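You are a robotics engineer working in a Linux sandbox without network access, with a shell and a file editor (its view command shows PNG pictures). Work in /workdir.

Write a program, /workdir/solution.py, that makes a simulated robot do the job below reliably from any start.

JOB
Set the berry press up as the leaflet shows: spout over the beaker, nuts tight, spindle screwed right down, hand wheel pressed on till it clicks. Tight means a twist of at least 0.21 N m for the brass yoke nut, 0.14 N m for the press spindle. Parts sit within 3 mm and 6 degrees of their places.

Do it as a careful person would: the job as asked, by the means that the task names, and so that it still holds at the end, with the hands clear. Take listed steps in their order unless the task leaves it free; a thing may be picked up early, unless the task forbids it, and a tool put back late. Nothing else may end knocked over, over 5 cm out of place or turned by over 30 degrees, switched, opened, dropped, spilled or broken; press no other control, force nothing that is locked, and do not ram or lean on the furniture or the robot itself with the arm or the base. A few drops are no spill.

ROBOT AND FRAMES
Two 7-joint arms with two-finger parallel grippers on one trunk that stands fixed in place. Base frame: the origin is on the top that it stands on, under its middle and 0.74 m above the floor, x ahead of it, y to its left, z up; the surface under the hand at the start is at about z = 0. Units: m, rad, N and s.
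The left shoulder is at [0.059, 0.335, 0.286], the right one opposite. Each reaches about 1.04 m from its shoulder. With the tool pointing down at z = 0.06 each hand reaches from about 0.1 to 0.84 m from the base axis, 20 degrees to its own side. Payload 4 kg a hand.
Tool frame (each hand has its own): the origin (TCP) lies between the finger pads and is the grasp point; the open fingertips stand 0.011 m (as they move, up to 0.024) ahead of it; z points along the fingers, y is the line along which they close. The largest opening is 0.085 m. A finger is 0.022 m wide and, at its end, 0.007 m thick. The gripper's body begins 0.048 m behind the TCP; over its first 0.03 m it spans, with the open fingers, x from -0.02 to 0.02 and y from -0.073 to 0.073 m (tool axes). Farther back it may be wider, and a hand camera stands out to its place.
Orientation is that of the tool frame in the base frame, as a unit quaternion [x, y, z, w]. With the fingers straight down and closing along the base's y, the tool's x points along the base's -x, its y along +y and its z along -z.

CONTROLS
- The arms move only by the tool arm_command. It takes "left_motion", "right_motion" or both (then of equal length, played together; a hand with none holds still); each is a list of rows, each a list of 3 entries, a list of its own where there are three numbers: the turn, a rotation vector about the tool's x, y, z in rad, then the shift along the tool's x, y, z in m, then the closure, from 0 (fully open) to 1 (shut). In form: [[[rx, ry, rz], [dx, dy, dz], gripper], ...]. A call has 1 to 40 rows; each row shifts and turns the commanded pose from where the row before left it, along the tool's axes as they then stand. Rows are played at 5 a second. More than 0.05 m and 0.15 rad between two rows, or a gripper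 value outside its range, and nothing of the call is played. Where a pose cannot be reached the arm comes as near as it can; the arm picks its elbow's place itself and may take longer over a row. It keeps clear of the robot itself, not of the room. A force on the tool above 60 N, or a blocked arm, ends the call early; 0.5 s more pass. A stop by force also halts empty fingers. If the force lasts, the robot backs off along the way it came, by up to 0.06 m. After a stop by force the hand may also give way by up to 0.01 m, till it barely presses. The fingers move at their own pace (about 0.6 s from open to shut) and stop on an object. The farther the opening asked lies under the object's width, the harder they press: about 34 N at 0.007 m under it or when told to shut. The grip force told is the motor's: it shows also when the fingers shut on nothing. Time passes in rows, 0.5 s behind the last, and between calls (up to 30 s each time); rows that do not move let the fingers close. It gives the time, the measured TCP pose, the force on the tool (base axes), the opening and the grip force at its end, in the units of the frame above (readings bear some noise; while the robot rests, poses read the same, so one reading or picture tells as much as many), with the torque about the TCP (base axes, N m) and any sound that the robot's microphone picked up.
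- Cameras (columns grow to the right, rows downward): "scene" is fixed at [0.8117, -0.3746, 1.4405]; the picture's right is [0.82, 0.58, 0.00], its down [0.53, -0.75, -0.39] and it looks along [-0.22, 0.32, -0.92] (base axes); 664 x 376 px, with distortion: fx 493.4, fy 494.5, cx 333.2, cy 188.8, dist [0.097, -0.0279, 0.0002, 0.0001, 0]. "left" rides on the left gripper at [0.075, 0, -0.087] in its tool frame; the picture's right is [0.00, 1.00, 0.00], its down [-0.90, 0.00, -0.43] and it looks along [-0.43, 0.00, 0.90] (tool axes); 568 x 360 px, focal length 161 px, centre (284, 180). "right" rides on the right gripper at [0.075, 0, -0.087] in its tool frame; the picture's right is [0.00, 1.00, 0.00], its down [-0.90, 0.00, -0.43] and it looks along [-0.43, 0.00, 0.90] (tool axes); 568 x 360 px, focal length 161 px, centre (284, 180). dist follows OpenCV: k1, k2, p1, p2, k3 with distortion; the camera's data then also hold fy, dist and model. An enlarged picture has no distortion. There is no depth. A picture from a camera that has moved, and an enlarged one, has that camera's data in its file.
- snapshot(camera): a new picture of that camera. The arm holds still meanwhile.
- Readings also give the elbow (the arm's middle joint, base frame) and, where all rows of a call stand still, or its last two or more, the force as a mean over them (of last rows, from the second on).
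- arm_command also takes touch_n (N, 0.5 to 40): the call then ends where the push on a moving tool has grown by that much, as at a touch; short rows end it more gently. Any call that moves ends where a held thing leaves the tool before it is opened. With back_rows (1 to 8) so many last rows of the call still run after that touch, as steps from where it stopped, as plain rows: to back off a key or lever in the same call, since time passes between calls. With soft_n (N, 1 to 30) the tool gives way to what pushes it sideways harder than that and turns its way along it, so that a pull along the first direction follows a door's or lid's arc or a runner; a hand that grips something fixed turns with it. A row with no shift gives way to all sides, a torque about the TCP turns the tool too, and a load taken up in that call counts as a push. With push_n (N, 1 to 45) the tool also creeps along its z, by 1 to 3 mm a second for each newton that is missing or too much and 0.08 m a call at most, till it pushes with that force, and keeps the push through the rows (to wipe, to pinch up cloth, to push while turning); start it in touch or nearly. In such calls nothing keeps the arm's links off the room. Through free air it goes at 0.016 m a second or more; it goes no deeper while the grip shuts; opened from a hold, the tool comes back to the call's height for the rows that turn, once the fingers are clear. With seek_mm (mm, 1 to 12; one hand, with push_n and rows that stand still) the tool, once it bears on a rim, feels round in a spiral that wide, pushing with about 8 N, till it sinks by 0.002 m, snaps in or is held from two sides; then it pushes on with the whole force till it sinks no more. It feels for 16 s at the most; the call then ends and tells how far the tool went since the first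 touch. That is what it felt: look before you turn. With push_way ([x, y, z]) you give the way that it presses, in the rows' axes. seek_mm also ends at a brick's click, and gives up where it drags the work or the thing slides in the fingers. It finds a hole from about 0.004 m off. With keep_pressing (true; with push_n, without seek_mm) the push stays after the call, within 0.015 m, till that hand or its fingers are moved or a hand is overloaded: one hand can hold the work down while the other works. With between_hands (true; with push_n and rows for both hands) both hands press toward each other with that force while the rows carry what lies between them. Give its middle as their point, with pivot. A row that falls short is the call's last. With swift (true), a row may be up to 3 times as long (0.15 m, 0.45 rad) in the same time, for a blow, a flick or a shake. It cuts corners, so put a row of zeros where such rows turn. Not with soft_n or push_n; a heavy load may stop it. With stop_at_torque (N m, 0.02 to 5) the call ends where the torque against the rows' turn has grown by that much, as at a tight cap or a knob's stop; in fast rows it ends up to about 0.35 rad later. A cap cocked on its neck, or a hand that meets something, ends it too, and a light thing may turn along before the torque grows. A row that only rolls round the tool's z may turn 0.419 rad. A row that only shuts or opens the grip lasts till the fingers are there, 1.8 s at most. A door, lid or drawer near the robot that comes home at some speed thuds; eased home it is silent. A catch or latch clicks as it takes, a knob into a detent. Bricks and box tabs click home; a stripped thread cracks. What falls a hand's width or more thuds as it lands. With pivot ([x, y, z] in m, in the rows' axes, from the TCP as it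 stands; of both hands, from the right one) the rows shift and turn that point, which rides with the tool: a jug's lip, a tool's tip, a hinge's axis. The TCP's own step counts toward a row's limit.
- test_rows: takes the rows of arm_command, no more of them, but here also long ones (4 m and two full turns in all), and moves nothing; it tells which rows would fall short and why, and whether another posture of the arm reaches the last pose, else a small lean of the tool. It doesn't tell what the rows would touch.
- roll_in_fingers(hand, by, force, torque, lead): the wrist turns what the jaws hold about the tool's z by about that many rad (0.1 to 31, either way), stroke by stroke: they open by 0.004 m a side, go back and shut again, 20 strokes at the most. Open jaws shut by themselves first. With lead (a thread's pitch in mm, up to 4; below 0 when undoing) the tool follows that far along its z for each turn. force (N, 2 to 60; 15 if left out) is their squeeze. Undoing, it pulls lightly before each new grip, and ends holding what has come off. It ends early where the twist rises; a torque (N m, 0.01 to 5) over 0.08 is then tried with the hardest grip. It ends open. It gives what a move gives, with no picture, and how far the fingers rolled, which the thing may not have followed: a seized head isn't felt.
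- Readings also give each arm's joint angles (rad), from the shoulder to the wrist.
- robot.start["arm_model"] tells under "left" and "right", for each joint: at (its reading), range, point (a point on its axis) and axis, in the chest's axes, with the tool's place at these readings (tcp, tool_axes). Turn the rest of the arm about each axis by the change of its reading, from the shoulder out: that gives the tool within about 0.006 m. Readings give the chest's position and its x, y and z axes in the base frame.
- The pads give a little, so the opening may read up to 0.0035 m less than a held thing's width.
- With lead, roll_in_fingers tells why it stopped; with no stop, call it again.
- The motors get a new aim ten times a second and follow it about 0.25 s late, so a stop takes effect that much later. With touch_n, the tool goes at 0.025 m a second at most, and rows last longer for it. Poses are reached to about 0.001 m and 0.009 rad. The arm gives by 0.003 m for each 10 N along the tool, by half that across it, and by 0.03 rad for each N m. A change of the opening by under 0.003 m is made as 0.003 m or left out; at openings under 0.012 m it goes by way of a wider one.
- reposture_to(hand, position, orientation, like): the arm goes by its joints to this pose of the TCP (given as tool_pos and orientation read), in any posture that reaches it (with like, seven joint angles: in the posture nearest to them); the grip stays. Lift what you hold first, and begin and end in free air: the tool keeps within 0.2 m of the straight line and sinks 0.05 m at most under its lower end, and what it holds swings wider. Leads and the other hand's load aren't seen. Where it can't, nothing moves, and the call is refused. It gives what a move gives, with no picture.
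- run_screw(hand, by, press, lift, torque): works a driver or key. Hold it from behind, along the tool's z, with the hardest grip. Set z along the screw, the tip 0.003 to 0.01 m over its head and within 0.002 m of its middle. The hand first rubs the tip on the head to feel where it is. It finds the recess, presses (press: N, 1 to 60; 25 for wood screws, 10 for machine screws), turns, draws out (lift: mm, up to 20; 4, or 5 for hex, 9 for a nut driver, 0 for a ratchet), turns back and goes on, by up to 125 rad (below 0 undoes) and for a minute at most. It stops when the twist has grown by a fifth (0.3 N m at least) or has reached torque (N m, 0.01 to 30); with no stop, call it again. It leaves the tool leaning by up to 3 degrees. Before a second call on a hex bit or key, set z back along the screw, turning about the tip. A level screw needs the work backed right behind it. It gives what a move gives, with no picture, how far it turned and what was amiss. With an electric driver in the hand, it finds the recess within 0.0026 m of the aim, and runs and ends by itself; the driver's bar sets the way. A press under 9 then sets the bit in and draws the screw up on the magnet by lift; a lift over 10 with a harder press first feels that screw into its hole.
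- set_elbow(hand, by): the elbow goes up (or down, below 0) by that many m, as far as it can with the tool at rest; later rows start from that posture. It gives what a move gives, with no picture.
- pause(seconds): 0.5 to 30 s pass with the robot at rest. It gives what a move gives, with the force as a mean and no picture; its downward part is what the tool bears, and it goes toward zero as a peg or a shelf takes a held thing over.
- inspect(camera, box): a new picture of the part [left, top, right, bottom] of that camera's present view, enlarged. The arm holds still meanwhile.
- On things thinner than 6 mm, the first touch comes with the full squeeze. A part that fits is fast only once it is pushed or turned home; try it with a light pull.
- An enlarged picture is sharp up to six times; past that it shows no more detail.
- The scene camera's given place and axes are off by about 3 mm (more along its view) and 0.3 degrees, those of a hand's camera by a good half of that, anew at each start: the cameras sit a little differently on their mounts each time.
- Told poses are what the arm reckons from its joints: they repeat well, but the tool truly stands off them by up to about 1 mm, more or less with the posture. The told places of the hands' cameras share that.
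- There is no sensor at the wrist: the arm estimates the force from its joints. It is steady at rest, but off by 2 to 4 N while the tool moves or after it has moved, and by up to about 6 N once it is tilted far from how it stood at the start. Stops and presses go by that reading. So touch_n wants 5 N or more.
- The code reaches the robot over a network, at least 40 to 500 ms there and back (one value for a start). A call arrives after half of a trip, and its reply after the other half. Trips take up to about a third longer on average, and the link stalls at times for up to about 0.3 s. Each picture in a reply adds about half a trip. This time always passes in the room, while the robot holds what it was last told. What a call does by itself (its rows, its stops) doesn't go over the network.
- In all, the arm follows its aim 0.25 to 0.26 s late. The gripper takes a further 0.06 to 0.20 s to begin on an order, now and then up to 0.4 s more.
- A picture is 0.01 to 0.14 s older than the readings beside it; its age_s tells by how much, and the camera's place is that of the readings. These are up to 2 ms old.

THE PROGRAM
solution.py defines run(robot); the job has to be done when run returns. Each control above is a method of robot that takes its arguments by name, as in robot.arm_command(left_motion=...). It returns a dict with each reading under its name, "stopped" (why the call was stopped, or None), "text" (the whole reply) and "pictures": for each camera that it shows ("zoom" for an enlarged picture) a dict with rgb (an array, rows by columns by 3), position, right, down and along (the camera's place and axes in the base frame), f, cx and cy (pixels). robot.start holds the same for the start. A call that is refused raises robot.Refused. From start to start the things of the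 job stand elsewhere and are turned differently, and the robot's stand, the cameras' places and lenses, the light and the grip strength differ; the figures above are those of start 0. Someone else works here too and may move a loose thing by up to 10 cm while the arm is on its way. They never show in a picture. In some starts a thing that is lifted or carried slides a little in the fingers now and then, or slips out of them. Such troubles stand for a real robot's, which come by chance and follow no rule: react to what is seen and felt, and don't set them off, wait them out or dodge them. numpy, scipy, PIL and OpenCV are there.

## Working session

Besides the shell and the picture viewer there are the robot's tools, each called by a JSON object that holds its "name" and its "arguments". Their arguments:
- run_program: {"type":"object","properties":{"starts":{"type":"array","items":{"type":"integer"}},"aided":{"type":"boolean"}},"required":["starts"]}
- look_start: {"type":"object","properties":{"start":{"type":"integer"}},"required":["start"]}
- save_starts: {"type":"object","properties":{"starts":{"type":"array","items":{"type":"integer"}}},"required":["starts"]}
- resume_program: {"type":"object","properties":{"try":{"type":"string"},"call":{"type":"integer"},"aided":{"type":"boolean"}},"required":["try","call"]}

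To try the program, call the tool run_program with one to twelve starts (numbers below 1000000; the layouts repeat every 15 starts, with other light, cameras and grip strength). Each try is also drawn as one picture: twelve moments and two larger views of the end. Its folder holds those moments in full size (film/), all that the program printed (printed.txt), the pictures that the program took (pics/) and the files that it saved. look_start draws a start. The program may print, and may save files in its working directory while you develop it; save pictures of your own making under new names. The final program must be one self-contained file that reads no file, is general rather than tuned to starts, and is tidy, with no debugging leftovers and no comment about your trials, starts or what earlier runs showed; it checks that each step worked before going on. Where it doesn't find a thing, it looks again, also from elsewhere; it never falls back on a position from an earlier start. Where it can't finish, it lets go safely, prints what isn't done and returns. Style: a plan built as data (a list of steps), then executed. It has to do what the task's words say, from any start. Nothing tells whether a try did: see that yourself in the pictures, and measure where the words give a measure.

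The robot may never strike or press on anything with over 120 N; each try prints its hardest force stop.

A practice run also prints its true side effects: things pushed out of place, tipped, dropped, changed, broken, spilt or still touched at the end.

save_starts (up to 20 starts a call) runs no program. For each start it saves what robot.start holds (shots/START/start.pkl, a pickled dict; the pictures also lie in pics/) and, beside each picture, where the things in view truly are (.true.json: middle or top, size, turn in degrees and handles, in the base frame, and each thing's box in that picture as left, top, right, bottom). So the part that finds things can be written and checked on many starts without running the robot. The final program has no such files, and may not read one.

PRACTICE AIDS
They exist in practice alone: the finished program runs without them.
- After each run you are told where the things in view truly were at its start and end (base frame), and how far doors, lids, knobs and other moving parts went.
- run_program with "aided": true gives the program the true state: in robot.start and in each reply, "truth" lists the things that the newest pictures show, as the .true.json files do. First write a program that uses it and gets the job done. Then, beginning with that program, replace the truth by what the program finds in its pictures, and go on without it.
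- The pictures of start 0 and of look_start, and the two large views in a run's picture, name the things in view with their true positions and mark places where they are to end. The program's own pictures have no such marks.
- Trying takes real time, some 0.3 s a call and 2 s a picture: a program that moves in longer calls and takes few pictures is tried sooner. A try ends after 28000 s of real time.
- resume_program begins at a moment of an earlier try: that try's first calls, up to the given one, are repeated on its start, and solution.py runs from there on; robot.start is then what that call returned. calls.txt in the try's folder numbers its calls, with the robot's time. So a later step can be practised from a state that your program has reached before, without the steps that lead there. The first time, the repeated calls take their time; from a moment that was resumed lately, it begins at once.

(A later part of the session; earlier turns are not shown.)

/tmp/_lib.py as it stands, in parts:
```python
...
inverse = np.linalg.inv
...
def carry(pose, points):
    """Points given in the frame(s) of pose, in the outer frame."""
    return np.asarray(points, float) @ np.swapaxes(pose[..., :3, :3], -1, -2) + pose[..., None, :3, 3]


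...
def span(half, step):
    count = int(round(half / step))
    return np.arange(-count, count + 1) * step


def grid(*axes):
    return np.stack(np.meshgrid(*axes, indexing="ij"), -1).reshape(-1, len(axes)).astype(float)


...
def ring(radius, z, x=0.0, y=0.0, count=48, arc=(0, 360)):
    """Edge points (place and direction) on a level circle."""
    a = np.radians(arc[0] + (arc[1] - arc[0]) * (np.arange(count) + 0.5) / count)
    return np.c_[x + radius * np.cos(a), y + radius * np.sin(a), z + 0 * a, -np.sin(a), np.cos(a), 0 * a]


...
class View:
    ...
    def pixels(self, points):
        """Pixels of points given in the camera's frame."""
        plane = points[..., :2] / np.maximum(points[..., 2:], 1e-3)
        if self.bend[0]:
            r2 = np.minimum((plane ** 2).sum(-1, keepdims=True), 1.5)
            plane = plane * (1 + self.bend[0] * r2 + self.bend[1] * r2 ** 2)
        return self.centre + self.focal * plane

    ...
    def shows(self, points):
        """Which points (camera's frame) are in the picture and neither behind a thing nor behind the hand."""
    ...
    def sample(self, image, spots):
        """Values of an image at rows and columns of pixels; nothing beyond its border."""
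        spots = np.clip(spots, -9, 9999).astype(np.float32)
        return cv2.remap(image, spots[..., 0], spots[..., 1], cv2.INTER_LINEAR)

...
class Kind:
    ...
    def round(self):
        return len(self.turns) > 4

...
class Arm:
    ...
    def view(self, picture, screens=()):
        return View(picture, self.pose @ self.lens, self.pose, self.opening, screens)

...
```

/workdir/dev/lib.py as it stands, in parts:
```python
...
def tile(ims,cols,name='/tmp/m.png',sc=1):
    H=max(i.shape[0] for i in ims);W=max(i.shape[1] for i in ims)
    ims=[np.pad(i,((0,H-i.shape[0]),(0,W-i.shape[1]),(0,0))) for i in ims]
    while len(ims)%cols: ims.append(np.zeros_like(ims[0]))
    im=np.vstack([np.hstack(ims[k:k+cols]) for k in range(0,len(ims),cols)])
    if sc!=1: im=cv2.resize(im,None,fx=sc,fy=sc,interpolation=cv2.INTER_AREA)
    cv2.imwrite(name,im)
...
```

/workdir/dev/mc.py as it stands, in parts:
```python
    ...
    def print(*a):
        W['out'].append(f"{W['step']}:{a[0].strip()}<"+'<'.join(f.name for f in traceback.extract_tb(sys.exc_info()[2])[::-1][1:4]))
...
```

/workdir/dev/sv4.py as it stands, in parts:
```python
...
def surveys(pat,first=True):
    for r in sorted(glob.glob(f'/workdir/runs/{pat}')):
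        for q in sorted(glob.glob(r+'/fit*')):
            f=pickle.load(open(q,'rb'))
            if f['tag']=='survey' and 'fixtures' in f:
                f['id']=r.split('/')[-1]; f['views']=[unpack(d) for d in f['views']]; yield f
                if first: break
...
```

```bash
cd /workdir && cat src/h_job.py
```

```text
# ---------------------------------------------------------------------------------------------
# The job: what is known of the table, and the skills that the steps are made of
# ---------------------------------------------------------------------------------------------

PARTS = {"frame": FRAME, "yoke": YOKE, "basket": BASKET, "wheel": WHEEL, "pan": PAN, "holder": HOLDER, "plate": PLATE,
         "block": BLOCK, "beaker": BEAKER, "first nut": NUT, "second nut": NUT, "spindle": SPINDLE}
SURVEY_SPOTS = [(0.24, 0.1), (0.4, 0.36), (0.55, 0.12), (0.82, 0.08)]


class Job:
    def __init__(self, robot):
        self.start = robot.start
        self.readings = dict(robot.start)
        self.arms = [Arm(robot, self.readings, name) for name in ("left", "right")]
        self.room = Room(self.arms)
        self.parts = {name: Thing(kind, at(x=9.0)) for name, kind in PARTS.items()}
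        self.parts["spindle"].beneath = self.parts["holder"]
        self.leaflet, self.wall = Thing(LEAFLET, np.eye(4)), Thing(WALL, np.eye(4))
        self.fixtures = [Thing(ROBOT_FEET, np.eye(4)), self.leaflet, self.wall]
        self.free_ground = np.zeros((0, 3))
        self.barred = []
        self.dice = np.random.default_rng(0)

    # Getting to know the table

    def get_ready(self):
        """Find the wall and the tall things before anything moves, then look the table over."""
        pictures = self.start["pictures"]
        uncalibrated = [arm for arm in self.arms if not arm.calibrate(pictures[arm.name])]
        views = [arm.view(pictures[arm.name]) for arm in self.arms]
        survey = Survey(views + [View(pictures["scene"])])
        bodies = [arm.body() for arm in self.arms]
        survey.leave_out(bodies)
        self.leaflet.pose = survey.find_leaflet()
        survey.leave_out(bodies + [self.leaflet])
        self.wall.pose = survey.find_wall(self.leaflet.pose)
        frame, _ = next(survey.candidates(FRAME, self.fixtures, 1))
        self.room.things = self.fixtures + [Thing(UNSEEN_FRAME, frame)]
        for arm in self.arms:
            self.room.choose_rest(arm, frame)
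        self.rest()
        for arm in uncalibrated:
            arm.calibrate(arm.call("snapshot", camera=arm.name)["pictures"][arm.name])
        self.survey(views)

    def rest(self, *arms):
        for arm in arms or sorted(self.arms, key=lambda arm: -norm(arm.present() - arm.rest)):
            if norm(arm.present() - arm.rest) > 0.02:
                self.room.travel(arm, arm.rest)
                arm.unwind()

    def survey(self, views, jitter=0.0):
        """Add views of the whole table to those given, and find the frame and all that is still loose."""
        for arm in self.arms:
            arm.set_fingers(FULL_OPENING, wait=False)
            for x, y in SURVEY_SPOTS + self.dice.uniform(-jitter, jitter, (len(SURVEY_SPOTS), 2)):
                spot = np.array([x, arm.side * y, 0.0])
                stances = self.room.viewpoints(arm, spot, 0.42)
                if stances and min(thing.distance(spot) for thing in self.fixtures) > 0.03:
                    with suppress(NoRoute):
                        self.room.travel(arm, stances[0][1])
                        views.append(arm.look())
            self.rest(arm)
        self.find_parts(Survey(views + [View(arm.call("snapshot", camera="scene")["pictures"]["scene"])]))

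    def find_parts(self, survey):
        survey.leave_out([self.leaflet])
        self.wall.pose = survey.find_wall(self.leaflet.pose)
        self.find_frame(survey)
        press = [thing for thing in self.parts.values() if thing.fitted]
        survey.leave_out([self.leaflet] + press)
        found = self.fixtures + press
        for thing in self.parts.values():
            if not thing.fitted:
                thing.pose, thing.examined = survey.find(thing, found), False
                views = survey.nearest(thing.pose, thing.kind.edges)
                if thing.kind is PAN and views:
                    thing.pose = level(fit_pan(views, thing, 0.003)[0], 0.0)
                found.append(thing)
        self.room.things = found
        spots = grid(np.arange(0.2, 0.8, 0.03), span(0.54, 0.03), [0])
        around = spots[:, None] + ring(0.08, 0, count=12)[:, :3]
        self.free_ground = spots[survey.share(GROUND, around).mean(1) > 0.6]

    def find_frame(self, survey):
        """Find the frame; if it has been moved since, what is fitted to it has gone along."""
        frame = self.parts["frame"]
        if not frame.fitted:
            frame.pose, frame.fitted = survey.find(frame, self.fixtures), True
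            frame.pose, _ = survey.follow_frame(frame)
            return
        pose, support = survey.follow_frame(frame)
        shift = pose @ inverse(frame.pose)
        if support > 0.27 and norm(pose[:3, 3] - frame.pose[:3, 3]) + 0.1 * abs(yaw_of(shift)) > 0.006:
            for thing in self.parts.values():
                if thing.fitted:
                    thing.pose = shift @ thing.pose

    def look_round(self, spot, distance, points=None):
        """Two views of a spot from different sides, by the hand that gets at it best."""
        arm, stances = min(((arm, self.room.viewpoints(arm, spot, distance)) for arm in self.arms),
                           key=lambda pair: pair[1][4][0] if len(pair[1]) > 4 else np.inf)
        if not stances:
            return []
        eyes = (tool_pose([stance for _, stance in stances]) @ LENS)[:, :3, 3]
        costs = np.array([cost for cost, _ in stances]) + self.dice.uniform(0, 0.15, len(stances))
        pairs = np.add.outer(costs, costs) - 12 * np.minimum(norm(eyes[:, None] - eyes, axis=2), 0.13)
        views = []
        arm.set_fingers(FULL_OPENING, wait=False)
        for index in np.unravel_index(pairs.argmin(), pairs.shape):
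            with suppress(NoRoute):
                self.room.travel(arm, stances[index][1])
                views.append(arm.look(points, 0.02))
        self.rest(arm)
        return views

    def examine(self, thing):
        """Measure a thing that may lean on another, and that other, from two sides."""
        other, spot = thing.beneath, thing.points().mean(0)
        near = norm(other.pose[:3, 3] - spot) < 0.11
        views = self.look_round(spot, 0.2, np.vstack([thing.points(), other.points()]) if near else thing.points())
        if not views:
            raise Trouble(f"no hand can look at the {thing.kind.name}")
        if near:
            pose, support = fit_standing(views, other, 0.01, turn=0.15)
            other.pose = pose if support > 0.4 else other.pose
        locate(views, thing, 0.016)
        thing.examined = True

    def free_spots(self, thing, count=12):
        """Free places on the table for a thing, roomy and handy ones first."""
        spots = self.free_ground
        others = [other for other in self.room.things if other is not thing]
        room = np.min([other.distance(spots + [0, 0, z]) for other in others for z in (0.008, 0.08)], axis=0)
        room -= max(thing.kind.radius, thing.kind.height / 2)
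        reach = np.min([abs(norm(spots[:, :2] - arm.shoulder[:2], axis=1) - 0.48) for arm in self.arms], axis=0)
        merit = np.minimum(room, 0.08) - 0.15 * reach - 0.06 * norm(spots - thing.pose[:3, 3], axis=1)
        chosen = []
        for index in np.argsort(-merit):
            if room[index] > 0.02 and all(norm(spots[index] - spot) > 0.05 for spot in chosen):
                chosen.append(spots[index])
        return np.array(chosen[:count]).reshape(-1, 3)

    # Taking and letting go

    def hover(self, arm, grasp):
        arm.set_fingers(FULL_OPENING, wait=False)
        self.room.travel(arm, arm.within_reach(arm.stance(grasp @ at(z=-HOVER))))

    def take(self, way, thing):
        arm, grip = way.arm, way.grip
        self.barred.append(way.grasp(thing))
        self.hover(arm, way.grasp(thing))
        locate([arm.look(thing.points(), 0.02)], thing, 0.008 if thing.examined else 0.016)
        if self.room.costs(arm, way.grasp(thing)[None], grip.gap, self.room.obstacles(arm, thing), least=0) == np.inf:
            raise Trouble(f"the {thing.kind.name} needs another grip")
        arm.grip = grip
        arm.set_fingers(grip.gap, wait=False)
        arm.withdraw(way.grasp(thing) @ at(z=-0.035))
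        locate([arm.look(thing.points(), 0.006)], thing, 0.004)
        arm.glide(way.grasp(thing), 0.004, slack=0.0006, touch_n=10)
        arm.set_fingers(0)
        if not arm.holds():
            raise Lost(f"the fingers missed the {thing.kind.name}")
        self.barred.pop()
        arm.load, arm.held, thing.fitted, thing.missed_at = thing, inverse(grip.pose), False, []
        arm.withdraw(raised(arm.pose, HOVER), 0.008)

    @staticmethod
    def let_go(arm):
        arm.load = arm.grip = None
        arm.set_fingers(min(arm.opening + 0.011, FULL_OPENING))
        arm.withdraw(arm.pose @ at(z=-0.05), 0.008)

    def lay_down(self, arm, goal):
        """Set what an arm holds on the table."""
        thing = arm.load
        self.room.travel(arm, arm.within_reach(arm.stance(raised(goal, HOVER) @ inverse(arm.held))))
        measure_load(arm, 0.01)
        arm.glide(raised(goal, 0.012) @ inverse(arm.held), 0.012)
        arm.sink(0.016)
        self.let_go(arm)
        thing.pose, thing.examined = goal, False

    # Fitting a part to the press

    def peek(self, arm, over, base, mark):
        """Go beside the stance over a seat, and measure the seat past the load."""
        points = base.points(mark)
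        turns = np.radians(np.arange(0, 360, 30))
        stances = over + np.array([[far * np.cos(turn), far * np.sin(turn), up, 0, 0, 0]
                                   for far in (0.04, 0.07, 0.1) for turn in turns for up in (0.0, 0.03, 0.07, 0.12)])
        poses = tool_pose(stances)
        rays = (poses @ arm.lens)[:, :3, 3] - points.mean(0)
        outline = self.room.outline(arm.opening, arm.load, arm.held)
        gap = self.room.clearance(placed(poses, outline), self.room.obstacles(arm))
        merit = (arm.would_see(poses, points[::len(points) // 40 + 1]) - 1.5 * norm(rays, axis=1)
                 + rays[:, 2] / norm(rays, axis=1) - 0.5 * norm(stances - over, axis=1)
                 - 9 * (gap < 0.014) - 9 * (arm.ease(stances) < 0.002))
        turn = 0.05 if base.kind is FRAME and np.ptp(points, axis=0).max() > 0.1 else 0.0
        for _ in range(3):
            best = merit.argmax()
            merit -= 0.5 * (norm(stances - stances[best], axis=1) < 0.06)
            with suppress(NoRoute):
                self.room.travel(arm, stances[best])
                pose, support = fit_standing([arm.look(points, 0.01, [arm.load])], base, 0.007, mark, turn)
                if support >= base.kind.sure:
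                    base.pose = level(pose, base.pose[2, 3])
                    return
        raise Lost(f"the place for the {arm.load.kind.name} is not where it was")

    def stand_over(self, thing, grips, mark, stroke=0.0):
        """Bring a hand down to one of the grips on a part that is on the press, with room to roll by stroke."""
        for arm in sorted(self.arms, key=lambda arm: norm(arm.pose[:3, 3] - thing.pose[:3, 3])):
            planner = Planner(self.room, thing)
            costs = planner.costs(arm, thing.pose, grips)
            poses = thing.pose @ planner.turns @ np.array([grip.pose for grip in grips])[:, None]
            for pose in self.barred:
                costs += norm(poses - pose, axis=(2, 3)) < 0.8
            if costs.min() < np.inf:
                break
            self.rest(arm)
        else:
            raise Trouble(f"no hand can get at the {thing.kind.name}")
        best = np.unravel_index(costs.argmin(), costs.shape)
        grip, grasp = grips[best[0]], inverse(thing.pose) @ poses[best]
        self.barred.append(poses[best])
        self.hover(arm, raised(poses[best], -0.04))
        arm.reposture(self.room.postures(arm, arm.angles, self.room.obstacles(arm), stroke)[0])
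        pose, support = fit_standing([arm.look(thing.points(mark), 0.01)], thing, 0.005, mark)
        if support < thing.kind.sure:
            raise Lost(f"the {thing.kind.name} is not where it was put")
        thing.pose = level(pose, thing.pose[2, 3])
        arm.grip = grip
        arm.set_fingers(grip.gap, wait=False)
        arm.withdraw(thing.pose @ grasp @ at(z=-0.025))
        arm.glide(thing.pose @ grasp, 0.004, slack=0.0005, touch_n=10)
        return arm

    @staticmethod
    def check_seat(arm, thing, seat, edges=None):
        """Look whether a part that was let go sits where it should."""
        thing.pose = seat
        view = arm.look(thing.points(edges), 0.01)
        pose, support = fit_seated([view], thing, edges)
        if support < thing.kind.sure or not thing.kind.sits(pose, seat):
            raise Lost(f"the {thing.kind.name} does not seem to sit in its place")
        thing.pose, thing.fitted = level(pose, seat[2, 3]), True

    # When a step has gone wrong

    def free_hands(self):
        """Set down what a hand still holds, and bring both hands out of the way."""
        for arm in self.arms:
            if arm.load:
                self.lay_down(arm, self.place_for_load(arm))
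            elif arm.grip:
                self.let_go(arm)
        self.rest()

    def place_for_load(self, arm):
        thing = arm.load
        ground = at(x=-0.048) @ LYING if thing.kind is SPINDLE else np.eye(4)
        goals = np.array([at(*spot, yaw=yaw) @ ground for spot in self.free_spots(thing) for yaw in ALL_ROUND[::2]])
        costs = self.room.costs(arm, goals.reshape(-1, 4, 4) @ inverse(arm.held), arm.grip.gap,
                                self.room.obstacles(arm), (0, 0.03), (0.03,))
        if not np.isfinite(costs).any():
            raise Trouble(f"there is no place to set the {thing.kind.name} down")
        return goals[(costs + 0.003 * np.arange(len(costs))).argmin()]

    def search_seat(self, thing, seat, edges):
        """Look for a part that was last known over its seat; tells whether it is on or about it."""
        if norm(thing.pose[:2, 3] - seat[:2, 3]) > 0.05 or thing.missed_at:
            return False
        thing.pose = seat
        views = self.look_round(thing.points(edges).mean(0), 0.2, thing.points(edges))
        pose, support = fit_fallen(views, thing, edges) if views else (seat, 0.0)
        if support >= 0.5:
            thing.fitted = thing.kind.sits(pose, seat)
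            thing.pose = at(*pose[:2, 3], seat[2, 3], yaw_of(pose)) if thing.fitted else pose
        return support >= 0.5

    def search_table(self, thing):
        """Look again at the table, and most closely about where a thing was."""
        self.survey(self.look_round(thing.pose[:3, 3] * [1, 1, 0], 0.36), jitter=0.04)
```

```bash
cd /workdir && cat src/i_plan.py; cat dev/harness.py; cat dev/sv4.py; cat dev/lib.py
```

```text
# ---------------------------------------------------------------------------------------------
# The steps and the plan
# ---------------------------------------------------------------------------------------------

ATTEMPTS = 8
STROKE = 3.0


@dataclass
class Step:
    words: str
    part: str

    def look_again(self, job):
        job.search_table(job.parts[self.part])


@dataclass
class Put(Step):
    """Fetch a part and set it on another, the base.

    mark: the base's edges that show the seat. x, y: the seat in the base's frame. height: of the
    part's foot over the table once it sits. drop: how far it goes down after it could first touch.
    """
    base: str
    mark: object
    height: float
    drop: float
    x: float = 0.0
    y: float = 0.0
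    check: object = None

    def seat(self, job):
        base = job.parts[self.base].pose
        return at(*carry(base, [[self.x, self.y, 0]])[0, :2], self.height, yaw_of(base))

    def do(self, job):
        thing = job.parts[self.part]
        if thing.fitted:
            return
        way = self.choose_way(job, thing)
        arm, turn = way.arm, inverse(self.seat(job)) @ way.goal
        job.take(way, thing)
        if not any(self.lower(job, arm, turn, seek) for seek in (4, 6, 9)):
            raise Trouble(f"the {thing.kind.name} does not go into its place")
        job.let_go(arm)
        job.check_seat(arm, thing, self.seat(job) @ turn, self.check)

    def look_again(self, job):
        if not job.search_seat(job.parts[self.part], self.seat(job), self.check):
            super().look_again(job)

    def choose_way(self, job, thing):
        """A way from where the part is to its seat; where there is none, it is first laid somewhere handier."""
        for _ in range(3):
            job.rest()
            if thing.beneath and lean_of(thing.pose) > 1 and not thing.examined:
                job.examine(thing)
            planner = Planner(job.room, thing)
            way = planner.direct(self.seat(job), self.drop + 0.012, job.barred)
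            if way:
                return way
            way = planner.aside(self.seat(job), job.free_spots(thing), job.barred)
            if not way:
                break
            job.take(way, thing)
            job.lay_down(way.arm, way.goal)
        job.barred.clear()
        raise Trouble(f"no hand can bring the {thing.kind.name} to its place")

    def lower(self, job, arm, turn, seek):
        """Set the load on its seat by sight and touch; tells whether it went all the way down."""
        def tool(above):
            return raised(self.seat(job) @ turn, above) @ inverse(arm.held)

        def over():
            return arm.within_reach(arm.stance(tool(self.drop + 0.012)))

        job.peek(arm, over(), job.parts[self.base], self.mark)
        measure_load(arm, 0.01)
        job.room.travel(arm, over())
        if not measure_load(arm, 0.003):
            return False
        arm.glide(tool(self.drop + 0.004), 0.005, slack=0.0004)
        arm.sink(self.drop + 0.007)
        for feel in ({}, {"seek_mm": seek}):
            if arm.load.pose[2, 3] > self.height + 0.002:
                arm.bear_down(8, **feel)
        if arm.load.pose[2, 3] > self.height + 0.002:
            arm.withdraw(raised(arm.pose, self.height + self.drop + 0.012 - arm.load.pose[2, 3]), 0.005)
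            return False
        return True


@dataclass
class Screw(Step):
    """Turn a part that sits on its thread until it is tight, at about the given height."""
    grips: list
    mark: object
    lead: float
    torque: float
    height: float

    def do(self, job):
        thing = job.parts[self.part]
        arm = job.stand_over(thing, self.grips, self.mark, STROKE)
        wound_back = inverse(thing.pose) @ arm.pose @ at(yaw=-STROKE / 2)
        for _ in range(20):
            arm.glide(thing.pose @ wound_back, slack=0.0006)
            reply = arm.call("roll_in_fingers", hand=arm.name, by=STROKE, force=15, lead=self.lead, torque=self.torque)
            sunk = float(reply["fingers rolled"]) / (2 * np.pi) * self.lead / 1000
            thing.pose = raised(thing.pose, -min(sunk, thing.pose[2, 3] - self.height))
            if reply["stopped"]:
                break
        job.let_go(arm)
        if "torque" not in (reply["stopped"] or ""):
            raise Trouble(f"the {thing.kind.name} did not come tight")
        if thing.pose[2, 3] > self.height + 0.0025:
            raise Trouble(f"the {thing.kind.name} jams before it is right down")
        job.check_seat(arm, thing, level(thing.pose, self.height), self.mark)


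@dataclass
class Press(Step):
    """Push a part down with the shut fingers until it clicks."""
    forces: tuple

    def do(self, job):
        thing = job.parts[self.part]
        arm = job.stand_over(thing, pinches(thing.kind.height + 0.004, 0.0, 0.0, tilts=TILTS[:5]), None)
        arm.sink(0.008)
        for force in self.forces:
            heard = arm.bear_down(force, 10)["text"]
            if "snap" in heard or "click" in heard:
                break
        else:
            raise Trouble(f"the {thing.kind.name} did not click")
        job.let_go(arm)
        job.check_seat(arm, thing, thing.pose)


NUT_GRIPS = pinches(0.004, 0.0293, 0.044, tilts=TILTS[:3])
SPINDLE_GRIPS = pinches(0.076, 0.0276, 0.044, tilts=TILTS[:3])

PLAN = [
    Put("stand the beaker in its ring", "beaker", "frame", FRAME.edges, 0.015, 0.008, y=BEAKER_Y),
    Put("set the pan on the frame, spout over the beaker", "pan", "frame", FRAME.edges, 0.078, 0.008),
    Put("set the basket in the pan", "basket", "frame", post_edges, 0.089, 0.02, check=rim_of_basket),
    Put("lay the plate in the basket", "plate", "frame", post_edges, 0.139, 0.025, check=knob_edges),
    Put("set the block on the plate", "block", "frame", post_edges, 0.151, 0.016),
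    Put("set the yoke on the posts", "yoke", "frame", post_edges, 0.2, 0.032),
    Put("start the first nut", "first nut", "frame", yoke_end_edges(1), 0.2235, 0.008, x=POST_X),
    Screw("tighten the first nut", "first nut", NUT_GRIPS, NUT.edges, 1.25, 0.32, 0.216),
    Put("start the second nut", "second nut", "frame", yoke_end_edges(-1), 0.2235, 0.008, x=-POST_X),
    Screw("tighten the second nut", "second nut", NUT_GRIPS, NUT.edges, 1.25, 0.32, 0.216),
    Put("stand the spindle in the yoke", "spindle", "yoke", bush_edges, 0.195, 0.027, check=head_edges),
    Screw("screw the spindle right down", "spindle", SPINDLE_GRIPS, head_edges, 3.0, 0.22, 0.183),
    Put("set the hand wheel on the spindle", "wheel", "spindle", head_edges, 0.263, 0.016),
    Press("press the hand wheel on till it clicks", "wheel", (28, 36, 44)),
]


def carry_out(step, job):
    """Do a step; after a mishap, free the hands, look again where needed and try anew."""
    job.barred.clear()
    lost = False
    for attempt in range(ATTEMPTS):
        try:
            if attempt:
                job.free_hands()
            if lost:
                step.look_again(job)
                lost = False
            return step.do(job)
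        except Trouble as trouble:
            print(f"  {trouble}")
            lost = lost or isinstance(trouble, Lost)
    raise Trouble(f"{ATTEMPTS} attempts failed")


def run(robot):
    job = Job(robot)
    steps = list(PLAN)
    try:
        job.get_ready()
        while steps:
            carry_out(steps[0], job)
            print("done:", steps.pop(0).words)
    except Trouble as trouble:
        print("stopped:", trouble)
    try:
        job.free_hands()
    except Trouble as trouble:
        print("could not bring the hands clear:", trouble)
    for step in steps:
        print("NOT done:", step.words)


# ================= development harness (not part of the final program) =================
import pickle, time, traceback, sys
np.set_printoptions(precision=4, suppress=True, linewidth=200)
_S = dict(job=None, n=0, calls=0, truth=[])
_KINDS = {k: v for k, v in list(globals().items()) if isinstance(v, Kind)}
def _kname(kind): return next(k for k, v in _KINDS.items() if v is kind)
def _log(*a):
    j = _S['job']
    with open('log.txt', 'a') as f: print(f"[{_S['calls']:3d} {j.readings['t'] if j else 0:6.1f}]", *a, file=f)
import builtins
def print(*a, **k):
    if k: return builtins.print(*a, **k)
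    _log('PRINT', *a)
    if sys.exc_info()[0]:
        _log('  at', ' < '.join(f.name for f in traceback.extract_tb(sys.exc_info()[2])[::-1] if not f.name.startswith('_')), *[f'{x.name[0]} {x.present().round(3)} q {x.angles.round(2)}' for x in _S['job'].arms if x.rest is None or norm(x.present() - x.rest) > .02])
    if not a[0].startswith(('done', 'NOT')): builtins.print(_S.get('step'), *a)
class _Proxy:
    def __init__(s, robot, start): s._r = robot; s.start = start; s.Refused = robot.Refused
    def __getattr__(s, name):
        def call(**k):
            _S['calls'] += 1
            r = getattr(s._r, name)(**k)
            if r.get('truth'): _S['truth'] = r['truth']
            extra = [l for l in r['text'].split('\n') if not l.startswith(('left_', 'right_', 'chest', 't:')) and 'joints allow a turn' not in l]
            if name == 'test_rows':
                if 'every row is in reach' not in r: _log('TEST', r['text'][:300].replace('\n', ' | '))
            elif name not in ('inspect', 'snapshot') and ([l for l in extra if not l.startswith(('stops so far', 'hardest press'))] or r['stopped']):
                extra = [l.replace('the force on the tool changed by as much as was asked', 'TOUCH').split('; the commanded pose')[0] for l in extra]
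                h = k.get('hand') or ('left' if 'left_motion' in k else 'right')
                _log('  said', name, h[0], ' | '.join(extra)[:260], 'F', r[h + '_wrist_force'], 'z', r[h + '_tool_pos'][2], *(['elb', r[h + '_elbow'], 'q7', r[h + '_joint angles'][6], r[h + '_tool_pos'][:2], r[h + '_opening'], r[h + '_moment']] if name == 'roll_in_fingers' else []))
            return r
        return call
def _pack(v): return dict(png=cv2.imencode('.png', v.rgb)[1], focal=v.focal, centre=v.centre, bend=v.bend, camera=v.camera, tool=v.tool, opening=v.opening, screens=[], more=dict(depths=v.depths))
def _save(tag, views, **k):
    _S['n'] += 1
    pickle.dump(dict(tag=tag, views=[_pack(v) for v in views], truth=_S['truth'], **k), open(f"fit{_S['n']:03d}.pkl", 'wb'))
    return _S['n']
def _err(kind, pose):
    c = carry(pose, [[0, {FRAME: -0.035, PAN: -0.0135}.get(kind, 0), kind.height / 2]])[0]
    ts = [t for t in _S['truth'] if t['name'].split()[-1] == kind.name.split()[-1]]
    if not ts: return ''
    t = min(ts, key=lambda t: norm(t['centre'] - c))
    a = '' if kind.round else ' yaw %.1f' % np.degrees(wrap((yaw_of(pose) - np.radians(t['yaw'])) * len(kind.turns)) / len(kind.turns))
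    return f"err {np.round((c - t['centre']) * 1000, 1)}{a} tilt {np.degrees(lean_of(pose)):.1f}/{t['tilt']}"
def _caller():
    n = sys._getframe(2).f_code.co_name
    return {'fit_loose': 'locate', 'fit_seated': 'check_seat'}.get(n, n)
def _wrap_fit(name):
    f = globals()[name]
    def g(views, thing, *a, **k):
        _S['depth'] = _S.get('depth', 0) + 1
        pose, s = f(views, thing, *a, **k); _S['depth'] -= 1
        if not _S['depth'] and _caller() != 'bear_out':
            n = _save(name, views, kind=_kname(thing.kind), guess=thing.pose, pose=pose, support=s, step=_S.get('step'), caller=_caller())
            _log(f"  fit{n} {_caller()} {thing.kind.name} s={s:.2f} moved {np.round((pose[:3,3]-thing.pose[:3,3])*1000,1)} {np.degrees(norm(turn_of(inverse(pose)@thing.pose))):.1f}deg", _err(thing.kind, pose))
        return pose, s
    globals()[name] = g
for _n in ('fit_standing', 'fit_pan', 'fit_lying', 'fit_fallen'): _wrap_fit(_n)
_look = Arm.look
def _look2(s, *a, **k): _S['view'] = _look(s, *a, **k); return _S['view']
Arm.look = _look2
_fl = fit_load
def fit_load(*a):
    r = _fl(*a); _S['sup'] = r[1]; return r
_ml = measure_load
def measure_load(arm, *a, **k):
    before, held = arm.load.pose, arm.held; ok = _ml(arm, *a, **k)
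    n = _save('load', [_S['view']], kind=_kname(arm.load.kind), guess=before, pose=arm.load.pose, ok=ok, step=_S.get('step'), caller='load', nominal=inverse(arm.grip.pose))
    p = at(z=fingertip(arm.opening) - .008); d = inverse(p) @ arm.held @ arm.grip.pose @ p
    _log(f"  fit{n} load {arm.load.kind.name} ok={ok} {_S['sup']:.2f} open {arm.opening:.4f} off {np.round(d[:3,3]*1000,1)} {np.degrees(turn_of(d)).round(1)}", _err(arm.load.kind, arm.load.pose))
    return ok
_fp = Job.find_parts
def _fp2(s, survey):
    _fp(s, survey); n = _save('survey', survey.views, things={k: t.pose for k, t in s.parts.items()}, fixtures=[t.pose for t in s.fixtures])
    _log('survey', n, 'wall', s.fixtures[2].pose[:2, 3], np.degrees(yaw_of(s.fixtures[2].pose)).round(1))
    for k, t in s.parts.items(): _log('    ', k, t.pose[:2, 3], _err(t.kind, t.pose))
Job.find_parts = _fp2
_take = Job.take
def _take2(s, way, thing):
    _log(f"take {thing.kind.name} {way.arm.name} cost {way.cost:.2f} grasp {way.arm.stance(way.grasp(thing))} goal {way.arm.stance(way.goal @ way.grip.pose)}")
    _take(s, way, thing); _log(f"  held {way.arm.opening:.4f} F {way.arm.reading('wrist_force')}")
Job.take = _take2
_lg = Job.let_go
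def _lg2(arm):
    if arm.load: _log(f"  let go at z {arm.load.pose[2,3]:.4f} F {arm.reading('wrist_force')}")
    _lg(arm)
Job.let_go = staticmethod(_lg2)
_sink = Arm.sink
def _sink2(s, *a, **k):
    hit = _sink(s, *a, **k); _log(f"  sank hit={hit} z {(s.load.pose if s.load else s.pose)[2,3]:.4f}"); return hit
Arm.sink = _sink2
_rp = Arm.reposture
def _rp2(s, angles):
    e, t, p = s.reading('elbow'), s.readings['t'], s.pose; _rp(s, angles)
    if s.readings['t'] > t: _log(f"  tuck {s.name} {e} -> {s.reading('elbow')} off {abs(s.angles - angles).max():.2f} tool {1000 * norm(s.pose - p):.1f} in {s.readings['t'] - t:.1f}s", *([s.chain.place(s.chain.rolled(s.angles, 1.5))[1][3]] if sys._getframe(1).f_code.co_name == 'stand_over' else []))
Arm.reposture = _rp2
_co = carry_out
def carry_out(step, job):
    i = PLAN.index(step) if False else [s is step for s in _FULL].index(True); _S['step'] = i
    pickle.dump(dict(parts={k: (t.pose, t.fitted, t.examined) for k, t in job.parts.items()}, fixtures=[(_kname(t.kind), t.pose) for t in job.fixtures], ground=job.free_ground,
                     arms=[(a.lens, a.rest, a.closure) for a in job.arms], start={k: job.start[k] for k in ('arm_model', 'chest position', 'chest axes')}, calls=_S['calls'], step=i), open(f'state{i}.pkl', 'wb'))
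    _log(f'STEP {i} {step.words} (real {time.time() - _S["t0"]:.0f})')
    _co(step, job)
_FULL = list(PLAN)
_init = Job.__init__
def _init2(s, robot): _init(s, robot); _S['job'] = s
Job.__init__ = _init2
_run = run
def run(robot):
    _S.update(t0=time.time(), n=0, calls=0); start = dict(robot.start); first = 0
    if _RESUME:
        st = pickle.load(open(_RESUME, 'rb')); start.update(st['start']); first = st['step']; _S['calls'] = st['calls']
        def ready(s):
            s.fixtures = [Thing(_KINDS[k], p) for k, p in st['fixtures']]
            s.leaflet, s.wall = s.fixtures[1:]
            for k, v in st['parts'].items(): s.parts[k].pose, s.parts[k].fitted, s.parts[k].examined = v
            s.room.things = s.fixtures + list(s.parts.values()); s.free_ground = st['ground']
            for a, v in zip(s.arms, st['arms']): a.lens, a.rest, a.closure = v
        Job.get_ready = ready
    PLAN[:] = _FULL[first:_LAST]
    _run(_Proxy(robot, start)); _log(f'END (real {time.time() - _S["t0"]:.0f})')
    T = robot.snapshot(camera='scene').get('truth') or []; F = [t for t in T if t['name'].endswith('frame')]
    if F:
        P = at(*F[0]['centre'][:2], 0, np.radians(F[0]['yaw'])) @ at(y=.035); out = []
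        want = dict(beaker=(0, -.088, .0425), pan=(0, -.0135, .0935), basket=(0, 0, .1265), plate=(0, 0, .153), block=(0, 0, .166), yoke=(0, 0, .211), nut=(.078, 0, .2245), spindle=(0, 0, .231), wheel=(0, 0, .2755))
        for t in T:
            k = t['name'].split()[-1]
            if k in want:
                c = carry(inverse(P), [t['centre']])[0]; c[0] = abs(c[0]) if k == 'nut' else c[0]; e = (c - want[k]) * 1000
                out.append(f"{k[:3]} {norm(e[:2]):.1f}/{e[2]:.0f}" + (f"/{np.degrees(wrap(np.radians(t['yaw'] - F[0]['yaw']))):.0f}d" if k == 'pan' else '') + (f" t{t['tilt']}" if t['tilt'] else ''))
        _log('FINAL', ' '.join(out))
# sv4.py GLOB : every logged first survey anew; per part the error and the margin of the right candidate over the best wrong one
exec(open('/workdir/dev/lib.py').read())
def err(kind,pose,T):
    c=carry(pose,[[0,{FRAME:-.035,PAN:-.0135}.get(kind,0),kind.height/2]])[0]
    ts=[t for t in T if t['name'].split()[-1]==kind.name.split()[-1]]
    return min(norm(t['centre'][:2]-c[:2]) for t in ts)*1000 if ts else -1
def surveys(pat,first=True):
    for r in sorted(glob.glob(f'/workdir/runs/{pat}')):
        for q in sorted(glob.glob(r+'/fit*')):
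            f=pickle.load(open(q,'rb'))
            if f['tag']=='survey' and 'fixtures' in f:
                f['id']=r.split('/')[-1]; f['views']=[unpack(d) for d in f['views']]; yield f
                if first: break
def redo(f):
    n=int(f['id'].split('start')[1]); T=list(truth_of(n%15).values())
    class R: start=start_of(n%15)
    j=Job(R); j.leaflet.pose,j.wall.pose=f['fixtures'][-2:]; out=[]
    def find(s,thing,others):
        found=[]; b=Survey.bear_out; c=Survey.candidates; rec=[]
        def bo(s,t): r=b(s,t); rec[-1]+=r; return r
        def ca(s,*a):
            for p,sc in c(s,*a): rec.append((sc,)); yield p,sc
        Survey.bear_out,Survey.candidates=bo,ca; pose=_find(s,thing,others); Survey.bear_out,Survey.candidates=b,c
        sc=[(r[0]**2*(r[2]+.15),err(thing.kind,r[1],T),r) for r in rec]
        good=max([x for x in sc if x[1]<20],key=lambda x:x[0],default=(0,0,None)); bad=max([x for x in sc if x[1]>=20],key=lambda x:x[0],default=(1e-9,0,None))
        m=good[0]/bad[0]
        if m<2.5 and good[1]>=0: out.append(f"{thing.kind.name.split()[-1]} x{m:.2f} good {good[2] and (round(float(good[2][0]),2),round(float(good[2][2]),2))} bad {bad[2][0]:.2f} {bad[2][2]:.2f} at {bad[2][1][:2,3].round(2)};")
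        return pose
    Survey.find=find; s=Survey(f['views']); j.find_parts(s); Survey.find=_find
    print(f['id'],*out,flush=True); return j,s
_find=Survey.find
if sys.argv[0].endswith('sv4.py'):
    for pat in sys.argv[1:]:
        for f in surveys(pat): redo(f)
import sys,pickle,glob,os
src=''.join(open(f).read() for f in sorted(glob.glob('/workdir/src/[a-y]_*.py')))
open('/tmp/_lib.py','w').write(src)
exec(compile(src,'/tmp/_lib.py','exec'))
np.set_printoptions(precision=4, suppress=True, linewidth=200)
def oldfix(f):
    f=pickle.load(open('/workdir/dev/'+f,'rb')); return LENS@rigid(np.r_[f[:3],-f[3:6]])
def lview(l,lens):
    return View(l[4],l[2]@lens,l[2],l[3])
def overlay(view,pose,model,sc=1,col=(0,255,0),im=None):
    if im is None: im=cv2.resize(view.rgb,None,fx=sc,fy=sc,interpolation=cv2.INTER_CUBIC)[...,::-1].copy()
    rel=inverse(view.camera)@pose
    e=visible_edges(view,rel,model)
    for u,v in (view.pixels(carry(rel,e[:,:3]))+.5)*sc-.5:
        cv2.circle(im,(int(round(u*8)),int(round(v*8))),7,col,-1,cv2.LINE_AA,3)
    return im
def tile(ims,cols,name='/tmp/m.png',sc=1):
    H=max(i.shape[0] for i in ims);W=max(i.shape[1] for i in ims)
    ims=[np.pad(i,((0,H-i.shape[0]),(0,W-i.shape[1]),(0,0))) for i in ims]
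    while len(ims)%cols: ims.append(np.zeros_like(ims[0]))
    im=np.vstack([np.hstack(ims[k:k+cols]) for k in range(0,len(ims),cols)])
    if sc!=1: im=cv2.resize(im,None,fx=sc,fy=sc,interpolation=cv2.INTER_AREA)
    cv2.imwrite(name,im)
def unwrap(view,pose,z0,z1,r,res=1e-4):
    eye=(inverse(pose)@view.camera)[:3,3]; s=np.array([-eye[1],eye[0],0]); s/=norm(s)
    Z,S=np.meshgrid(np.arange(z0,z1,res),np.arange(-r,r,res))
    P=S[...,None]*s+Z[...,None]*UP
    im=view.sample(view.rgb,view.pixels(carry(inverse(view.camera)@pose,P.reshape(-1,3)).reshape(P.shape)))[...,::-1].copy()
    for z in np.arange(np.ceil(z0/.005)*.005,z1,.005): cv2.line(im,(int(round((z-z0)/res)),0),(int(round((z-z0)/res)),8+6*(round(z/.005)%2==0)),(255,0,0),1)
    return im
sys.path.insert(0,'/workdir/dev')
from lay import truth as truth_of
def start_of(n): return pickle.load(open(f'/workdir/shots/{n}/start.pkl','rb'))
def tool_of(st,h):
    P=np.eye(4); P[:3,:3]=Rotation.from_quat(st[h+'_orientation']).as_matrix(); P[:3,3]=st[h+'_tool_pos']; return P
def tpose(T,k):
    t=T[k]; P=at(t['centre'][0],t['centre'][1],0,np.radians(t['yaw']))
    return P@at(y={'frame':0.035,'pan':0.0135}.get(k,0))
def old_views(tag):
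    L=pickle.load(open('/workdir/runs/005_start4/log.pkl','rb')); out=[]
    for l in L:
        if l[0]==tag:
            P=np.eye(4); P[:3,3]=l[2][0]; P[:3,:3]=l[2][1]
            out.append(View(l[3],P@oldfix('fix4b.pkl' if l[1][0]=='r' else 'fix4l.pkl'),P,.085))
    return out
def refine(views,make,g0,pose,names=None,reach=.001,yaw=False):
    """make(g)->model; per-view xy offsets with prior"""
    g=np.array(g0,float); n=len(g); x=np.zeros(n+3+2*len(views)); x[:n]=g
    def rel(x,i): return inverse(views[i].camera)@pose@at(x[n]+x[n+3+2*i],x[n+1]+x[n+4+2*i],0,x[n+2])
    for w in (2,1.5,1,.7,.5):
        F=[];M=[]
        for i,v in enumerate(views):
            eye=inverse(rel(x,i))[:3,3]; e=make(x[:n])(eye); m=v.shows(carry(rel(x,i),e[:,:3])); M.append((eye,m)); F.append(v.find_edges(rel(x,i),e[m],reach*w))
        res=lambda x:np.concatenate([((v.pixels(carry(rel(x,i),make(x[:n])(M[i][0])[M[i][1],:3]))-F[i][0])*F[i][1]).sum(1)*F[i][2] for i,v in enumerate(views)])
        ok=np.concatenate([f[3] for f in F])
        for it in range(3):
            r=res(x); W=ok/(1+(r/(reach*w/4))**2)/(1.5e-4**2)/8
            J=np.array([(res(x+1e-5*e)-r)/1e-5 for e in np.eye(len(x))]).T
            st=np.r_[[.002]*n,.003,.003,.03 if yaw else 1e-6,[.0003]*(2*len(views))]**-2; x0=np.r_[g0,np.zeros(len(x)-n)]
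            x-=np.linalg.solve(J.T*W@J+np.diag(st),J.T*W@r+st*(x-x0))
    print('g',np.round(x[:n]*1000,2),'pose',x[n:n+3],'support',(ok&(abs(r)<3e-4)).mean().round(2))
    return x[:n],pose@at(x[n],x[n+1],0,x[n+2])
KINDS={k:v for k,v in list(globals().items()) if isinstance(v,Kind)}
def unpack(d):
    v=View(dict(rgb=cv2.imdecode(d['png'],1),f=d['focal'][0],fy=d['focal'][1],cx=d['centre'][0]+.5,cy=d['centre'][1]+.5,dist=d['bend']),d['camera'],d['tool'],d['opening'],[Thing(KINDS[k],p) for k,p in d['screens']])
    for k,x in d.get('more',{}).items(): setattr(v,k,x)
    return v
def fit_of(run,n):
    f=pickle.load(open(glob.glob(f'/workdir/runs/{run}*/fit{n:03d}.pkl')[0],'rb')); f['views']=[unpack(d) for d in f['views']]; return f
import re
def all_fits(pattern,want=lambda f:True):
    for p in sorted(glob.glob(f'/workdir/runs/{pattern}/fit*.pkl')):
        f=pickle.load(open(p,'rb'))
        if 'kind' in f and want(f):
            f['views']=[unpack(d) for d in f['views']]; f['id']=p.split('/')[-2].replace('_start','_')+':'+str(int(p[-7:-4])); yield f
def true_pose(f,near=None):
    K=KINDS[f['kind']]; near=f['pose'] if near is None else near; off=[0,{FRAME:-.035,PAN:-.0135}.get(K,0),K.height/2]
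    ts=[t for t in f['truth'] if t['name'].split()[-1]==K.name.split()[-1]]
    if not ts: return None
    t=min(ts,key=lambda t:norm(t['centre']-carry(near,[off])[0]))
    if K.round: P=near.copy(); P[:3,3]+=t['centre']-carry(near,[off])[0]; return P
    y=np.radians(t['yaw']); y=yaw_of(near)+wrap((y-yaw_of(near))*len(K.turns))/len(K.turns)
    return at(*t['centre'],y)@at(*-np.array(off))
```

```bash
cd /workdir && grep -n -m40 -E "beaker|survey|PRINT" runs/029_start81/log.txt | cut -c1-200; cat > /tmp/t.py <<'E'
exec(open('/workdir/dev/sv4.py').read())
f=next(surveys('029_start81'))
T=truth_of(81%15); print(T['beaker'])
c=np.array(T['beaker']['centre']); ims=[]
for v in f['views']:
    p=carry(inverse(v.camera),[c])
    if v.shows(p)[0]:
        u,w=v.pixels(p)[0]; r=int(v.focal[0]*.07/p[0,2])
        im=np.pad(v.rgb,((r,r),(r,r),(0,0)))[int(w):int(w)+2*r,int(u):int(u)+2*r,::-1]
        ims.append(cv2.resize(im,(300,300),interpolation=cv2.INTER_CUBIC))
tile(ims,4)
E
python3 /tmp/t.py
```

```text
5:[ 33   51.6] survey 3 wall [0.527 0.435] 0.0
14:[ 33   51.6]      beaker [0.11  0.381] err [-349.   598.    -0.5] tilt 0.0/0
18:[ 33   51.6] STEP 0 stand the beaker in its ring (real 153)
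19:[ 33   51.6] PRINT   no hand can bring the beaker to its place
21:[ 33   51.6] PRINT   no hand can bring the beaker to its place
23:[ 33   51.6] PRINT   no hand can bring the beaker to its place
25:[ 33   51.6] PRINT   no hand can bring the beaker to its place
27:[ 33   51.6] PRINT   no hand can bring the beaker to its place
29:[ 33   51.6] PRINT   no hand can bring the beaker to its place
31:[ 33   51.6] PRINT   no hand can bring the beaker to its place
33:[ 33   51.6] PRINT   no hand can bring the beaker to its place
35:[ 33   51.6] PRINT stopped: 8 attempts failed
37:[ 33   51.6] PRINT NOT done: stand the beaker in its ring
38:[ 33   51.6] PRINT NOT done: set the pan on the frame, spout over the beaker
39:[ 33   51.6] PRINT NOT done: set the basket in the pan
40:[ 33   51.6] PRINT NOT done: lay the plate in the basket
41:[ 33   51.6] PRINT NOT done: set the block on the plate
42:[ 33   51.6] PRINT NOT done: set the yoke on the posts
43:[ 33   51.6] PRINT NOT done: start the first nut
44:[ 33   51.6] PRINT NOT done: tighten the first nut
45:[ 33   51.6] PRINT NOT done: start the second nut
46:[ 33   51.6] PRINT NOT done: tighten the second nut
47:[ 33   51.6] PRINT NOT done: stand the spindle in the yoke
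48:[ 33   51.6] PRINT NOT done: screw the spindle right down
49:[ 33   51.6] PRINT NOT done: set the hand wheel on the spindle
50:[ 33   51.6] PRINT NOT done: press the hand wheel on till it clicks
{'name': 'juice beaker', 'centre': [0.459, -0.217, 0.028], 'size': [0.05, 0.05, 0.055], 'yaw': -113.0, 'tilt': 0, 'foot_top_z': [0.0, 0.055], 'box': [104, 141, 143, 166]}
```

View /tmp/m.png

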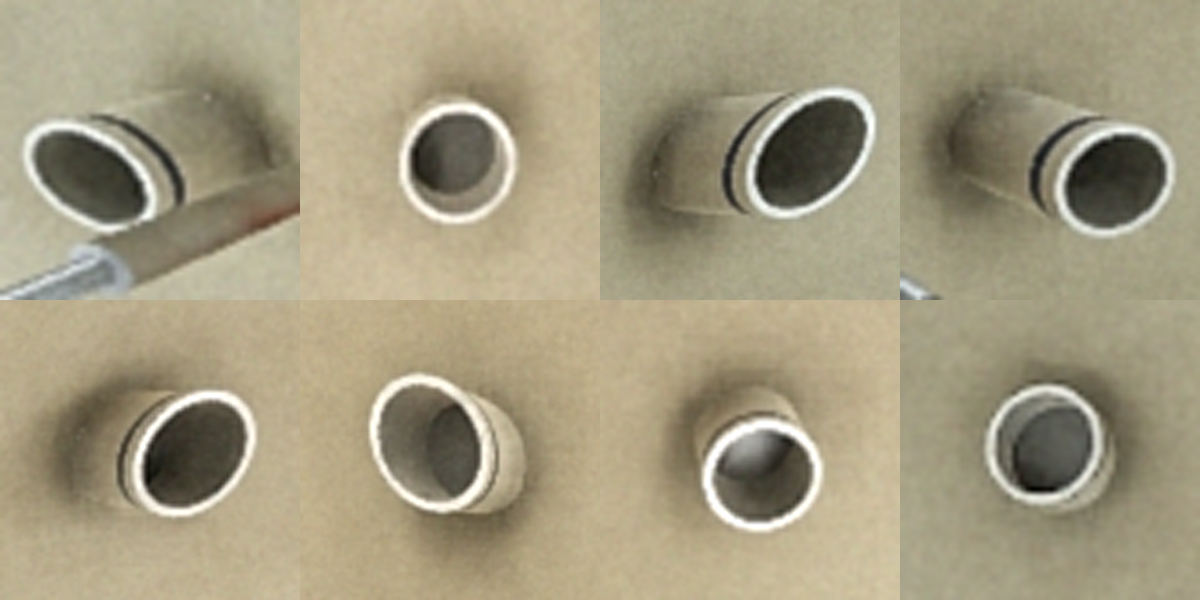

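```bash
cd /workdir && cat > /tmp/t.py <<'E'
exec(open('/workdir/dev/sv4.py').read())
def tints_of(view):
    logs = np.log(cv2.GaussianBlur(view.rgb.astype(np.float32), (0, 0), 0.6) + 12)
    tints = np.dstack([logs[..., 0] - logs[..., 1], logs[..., 1] - logs[..., 2], logs.mean(2)])
    return tints
rows=[]
for pat in ('029_*','028_*','025_*'):
  for f in surveys(pat):
    n=int(f['id'].split('start')[1]); T=truth_of(n%15); c=np.array(T['beaker']['centre'][:2]+[0]); out=[]
    for v in f['views']:
        P=carry(inverse(v.camera),c+ring(.0233,.055)[:,:3])
        if v.tool is None or v.shows(P).mean()<.95 or P[:,2].mean()>.55: continue
        t=tints_of(v)
        best=None
        for d in grid(span(.003,.001),span(.003,.001),[0]):
            rim=v.sample(t,v.pixels(carry(inverse(v.camera),c+d+ring(.0233,.055)[:,:3]))[None])[0].mean(0)
            if best is None or rim[2]>best[0][2]: best=rim,d
        rim,d=best
        s=lambda r,z: np.median(v.sample(t,v.pixels(carry(inverse(v.camera),c+d+ring(r,z)[:,:3]))[None])[0],0)
        g=s(.08,0); out.append(np.r_[rim-g,s(.012,.055)-g])
    print(f['id'],len(out),np.median(out,0).round(2) if out else '')
E
python3 /tmp/t.py
```

```text
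029_start73 7 [-0.05 -0.18  0.22  0.01 -0.01 -0.86]
029_start74 5 [-0.04 -0.14  0.18  0.03  0.05 -0.68]
029_start81 6 [-0.04 -0.13  0.27 -0.02 -0.02 -0.85]
029_start88 6 [-0.03 -0.11  0.2   0.03  0.03 -0.81]
029_start89 5 [-0.02 -0.1   0.19 -0.01  0.02 -0.67]
029_start90 6 [-0.05 -0.13  0.17  0.01 -0.   -0.74]
029_start91 6 [-0.06 -0.15  0.24  0.01  0.01 -0.63]
029_start92 3 [-0.04 -0.12  0.2   0.01  0.02 -0.7 ]
029_start93 2 [-0.07 -0.15  0.21  0.02  0.03 -0.71]
029_start95 6 [-0.04 -0.14  0.21  0.01  0.01 -0.85]
029_start96 7 [-0.04 -0.13  0.21  0.01  0.03 -0.86]
029_start97 5 [-0.03 -0.12  0.18  0.01 -0.   -0.73]
028_start70 6 [-0.03 -0.09  0.16  0.02  0.   -0.7 ]
028_start71 2 [-0.03 -0.1   0.18  0.02  0.05 -0.8 ]
028_start72 3 [-0.05 -0.14  0.05  0.03  0.06 -0.83]
028_start73 7 [-0.05 -0.19  0.21  0.01  0.01 -0.87]
028_start75 5 [-0.04 -0.14  0.23  0.01 -0.03 -0.75]
028_start76 6 [-0.05 -0.17  0.3  -0.01 -0.01 -0.66]
028_start77 3 [-0.08 -0.13  0.22  0.01  0.   -0.71]
028_start78 2 [-0.06 -0.12  0.22  0.02  0.04 -0.68]
028_start79 4 [-0.04 -0.14  0.2   0.01  0.01 -0.75]
028_start80 6 [-0.04 -0.13  0.23 -0.   -0.01 -0.87]
028_start82 6 [-0.04 -0.11  0.22 -0.02 -0.04 -0.76]
025_start58 7 [-0.05 -0.14  0.2   0.01  0.01 -0.84]
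025_start59 5 [-0.04 -0.12  0.14  0.05  0.03 -0.66]
025_start60 5 [-0.05 -0.13  0.19 -0.01 -0.03 -0.8 ]
025_start61 6 [-0.06 -0.18  0.28  0.01  0.02 -0.66]
025_start62 3 [-0.03 -0.11  0.13  0.01  0.01 -0.72]
025_start63 2 [-0.06 -0.16  0.17  0.02  0.01 -0.7 ]
025_start65 6 [-0.05 -0.14  0.19 -0.   -0.01 -0.83]
025_start66 6 [-0.03 -0.1   0.2  -0.    0.01 -0.8 ]
025_start67 5 [-0.05 -0.15  0.23 -0.01 -0.03 -0.84]
025_start68 4 [-0.03 -0.08  0.08  0.01  0.02 -0.64]
025_start69 4 [-0.05 -0.17  0.28 -0.   -0.03 -0.76]
```

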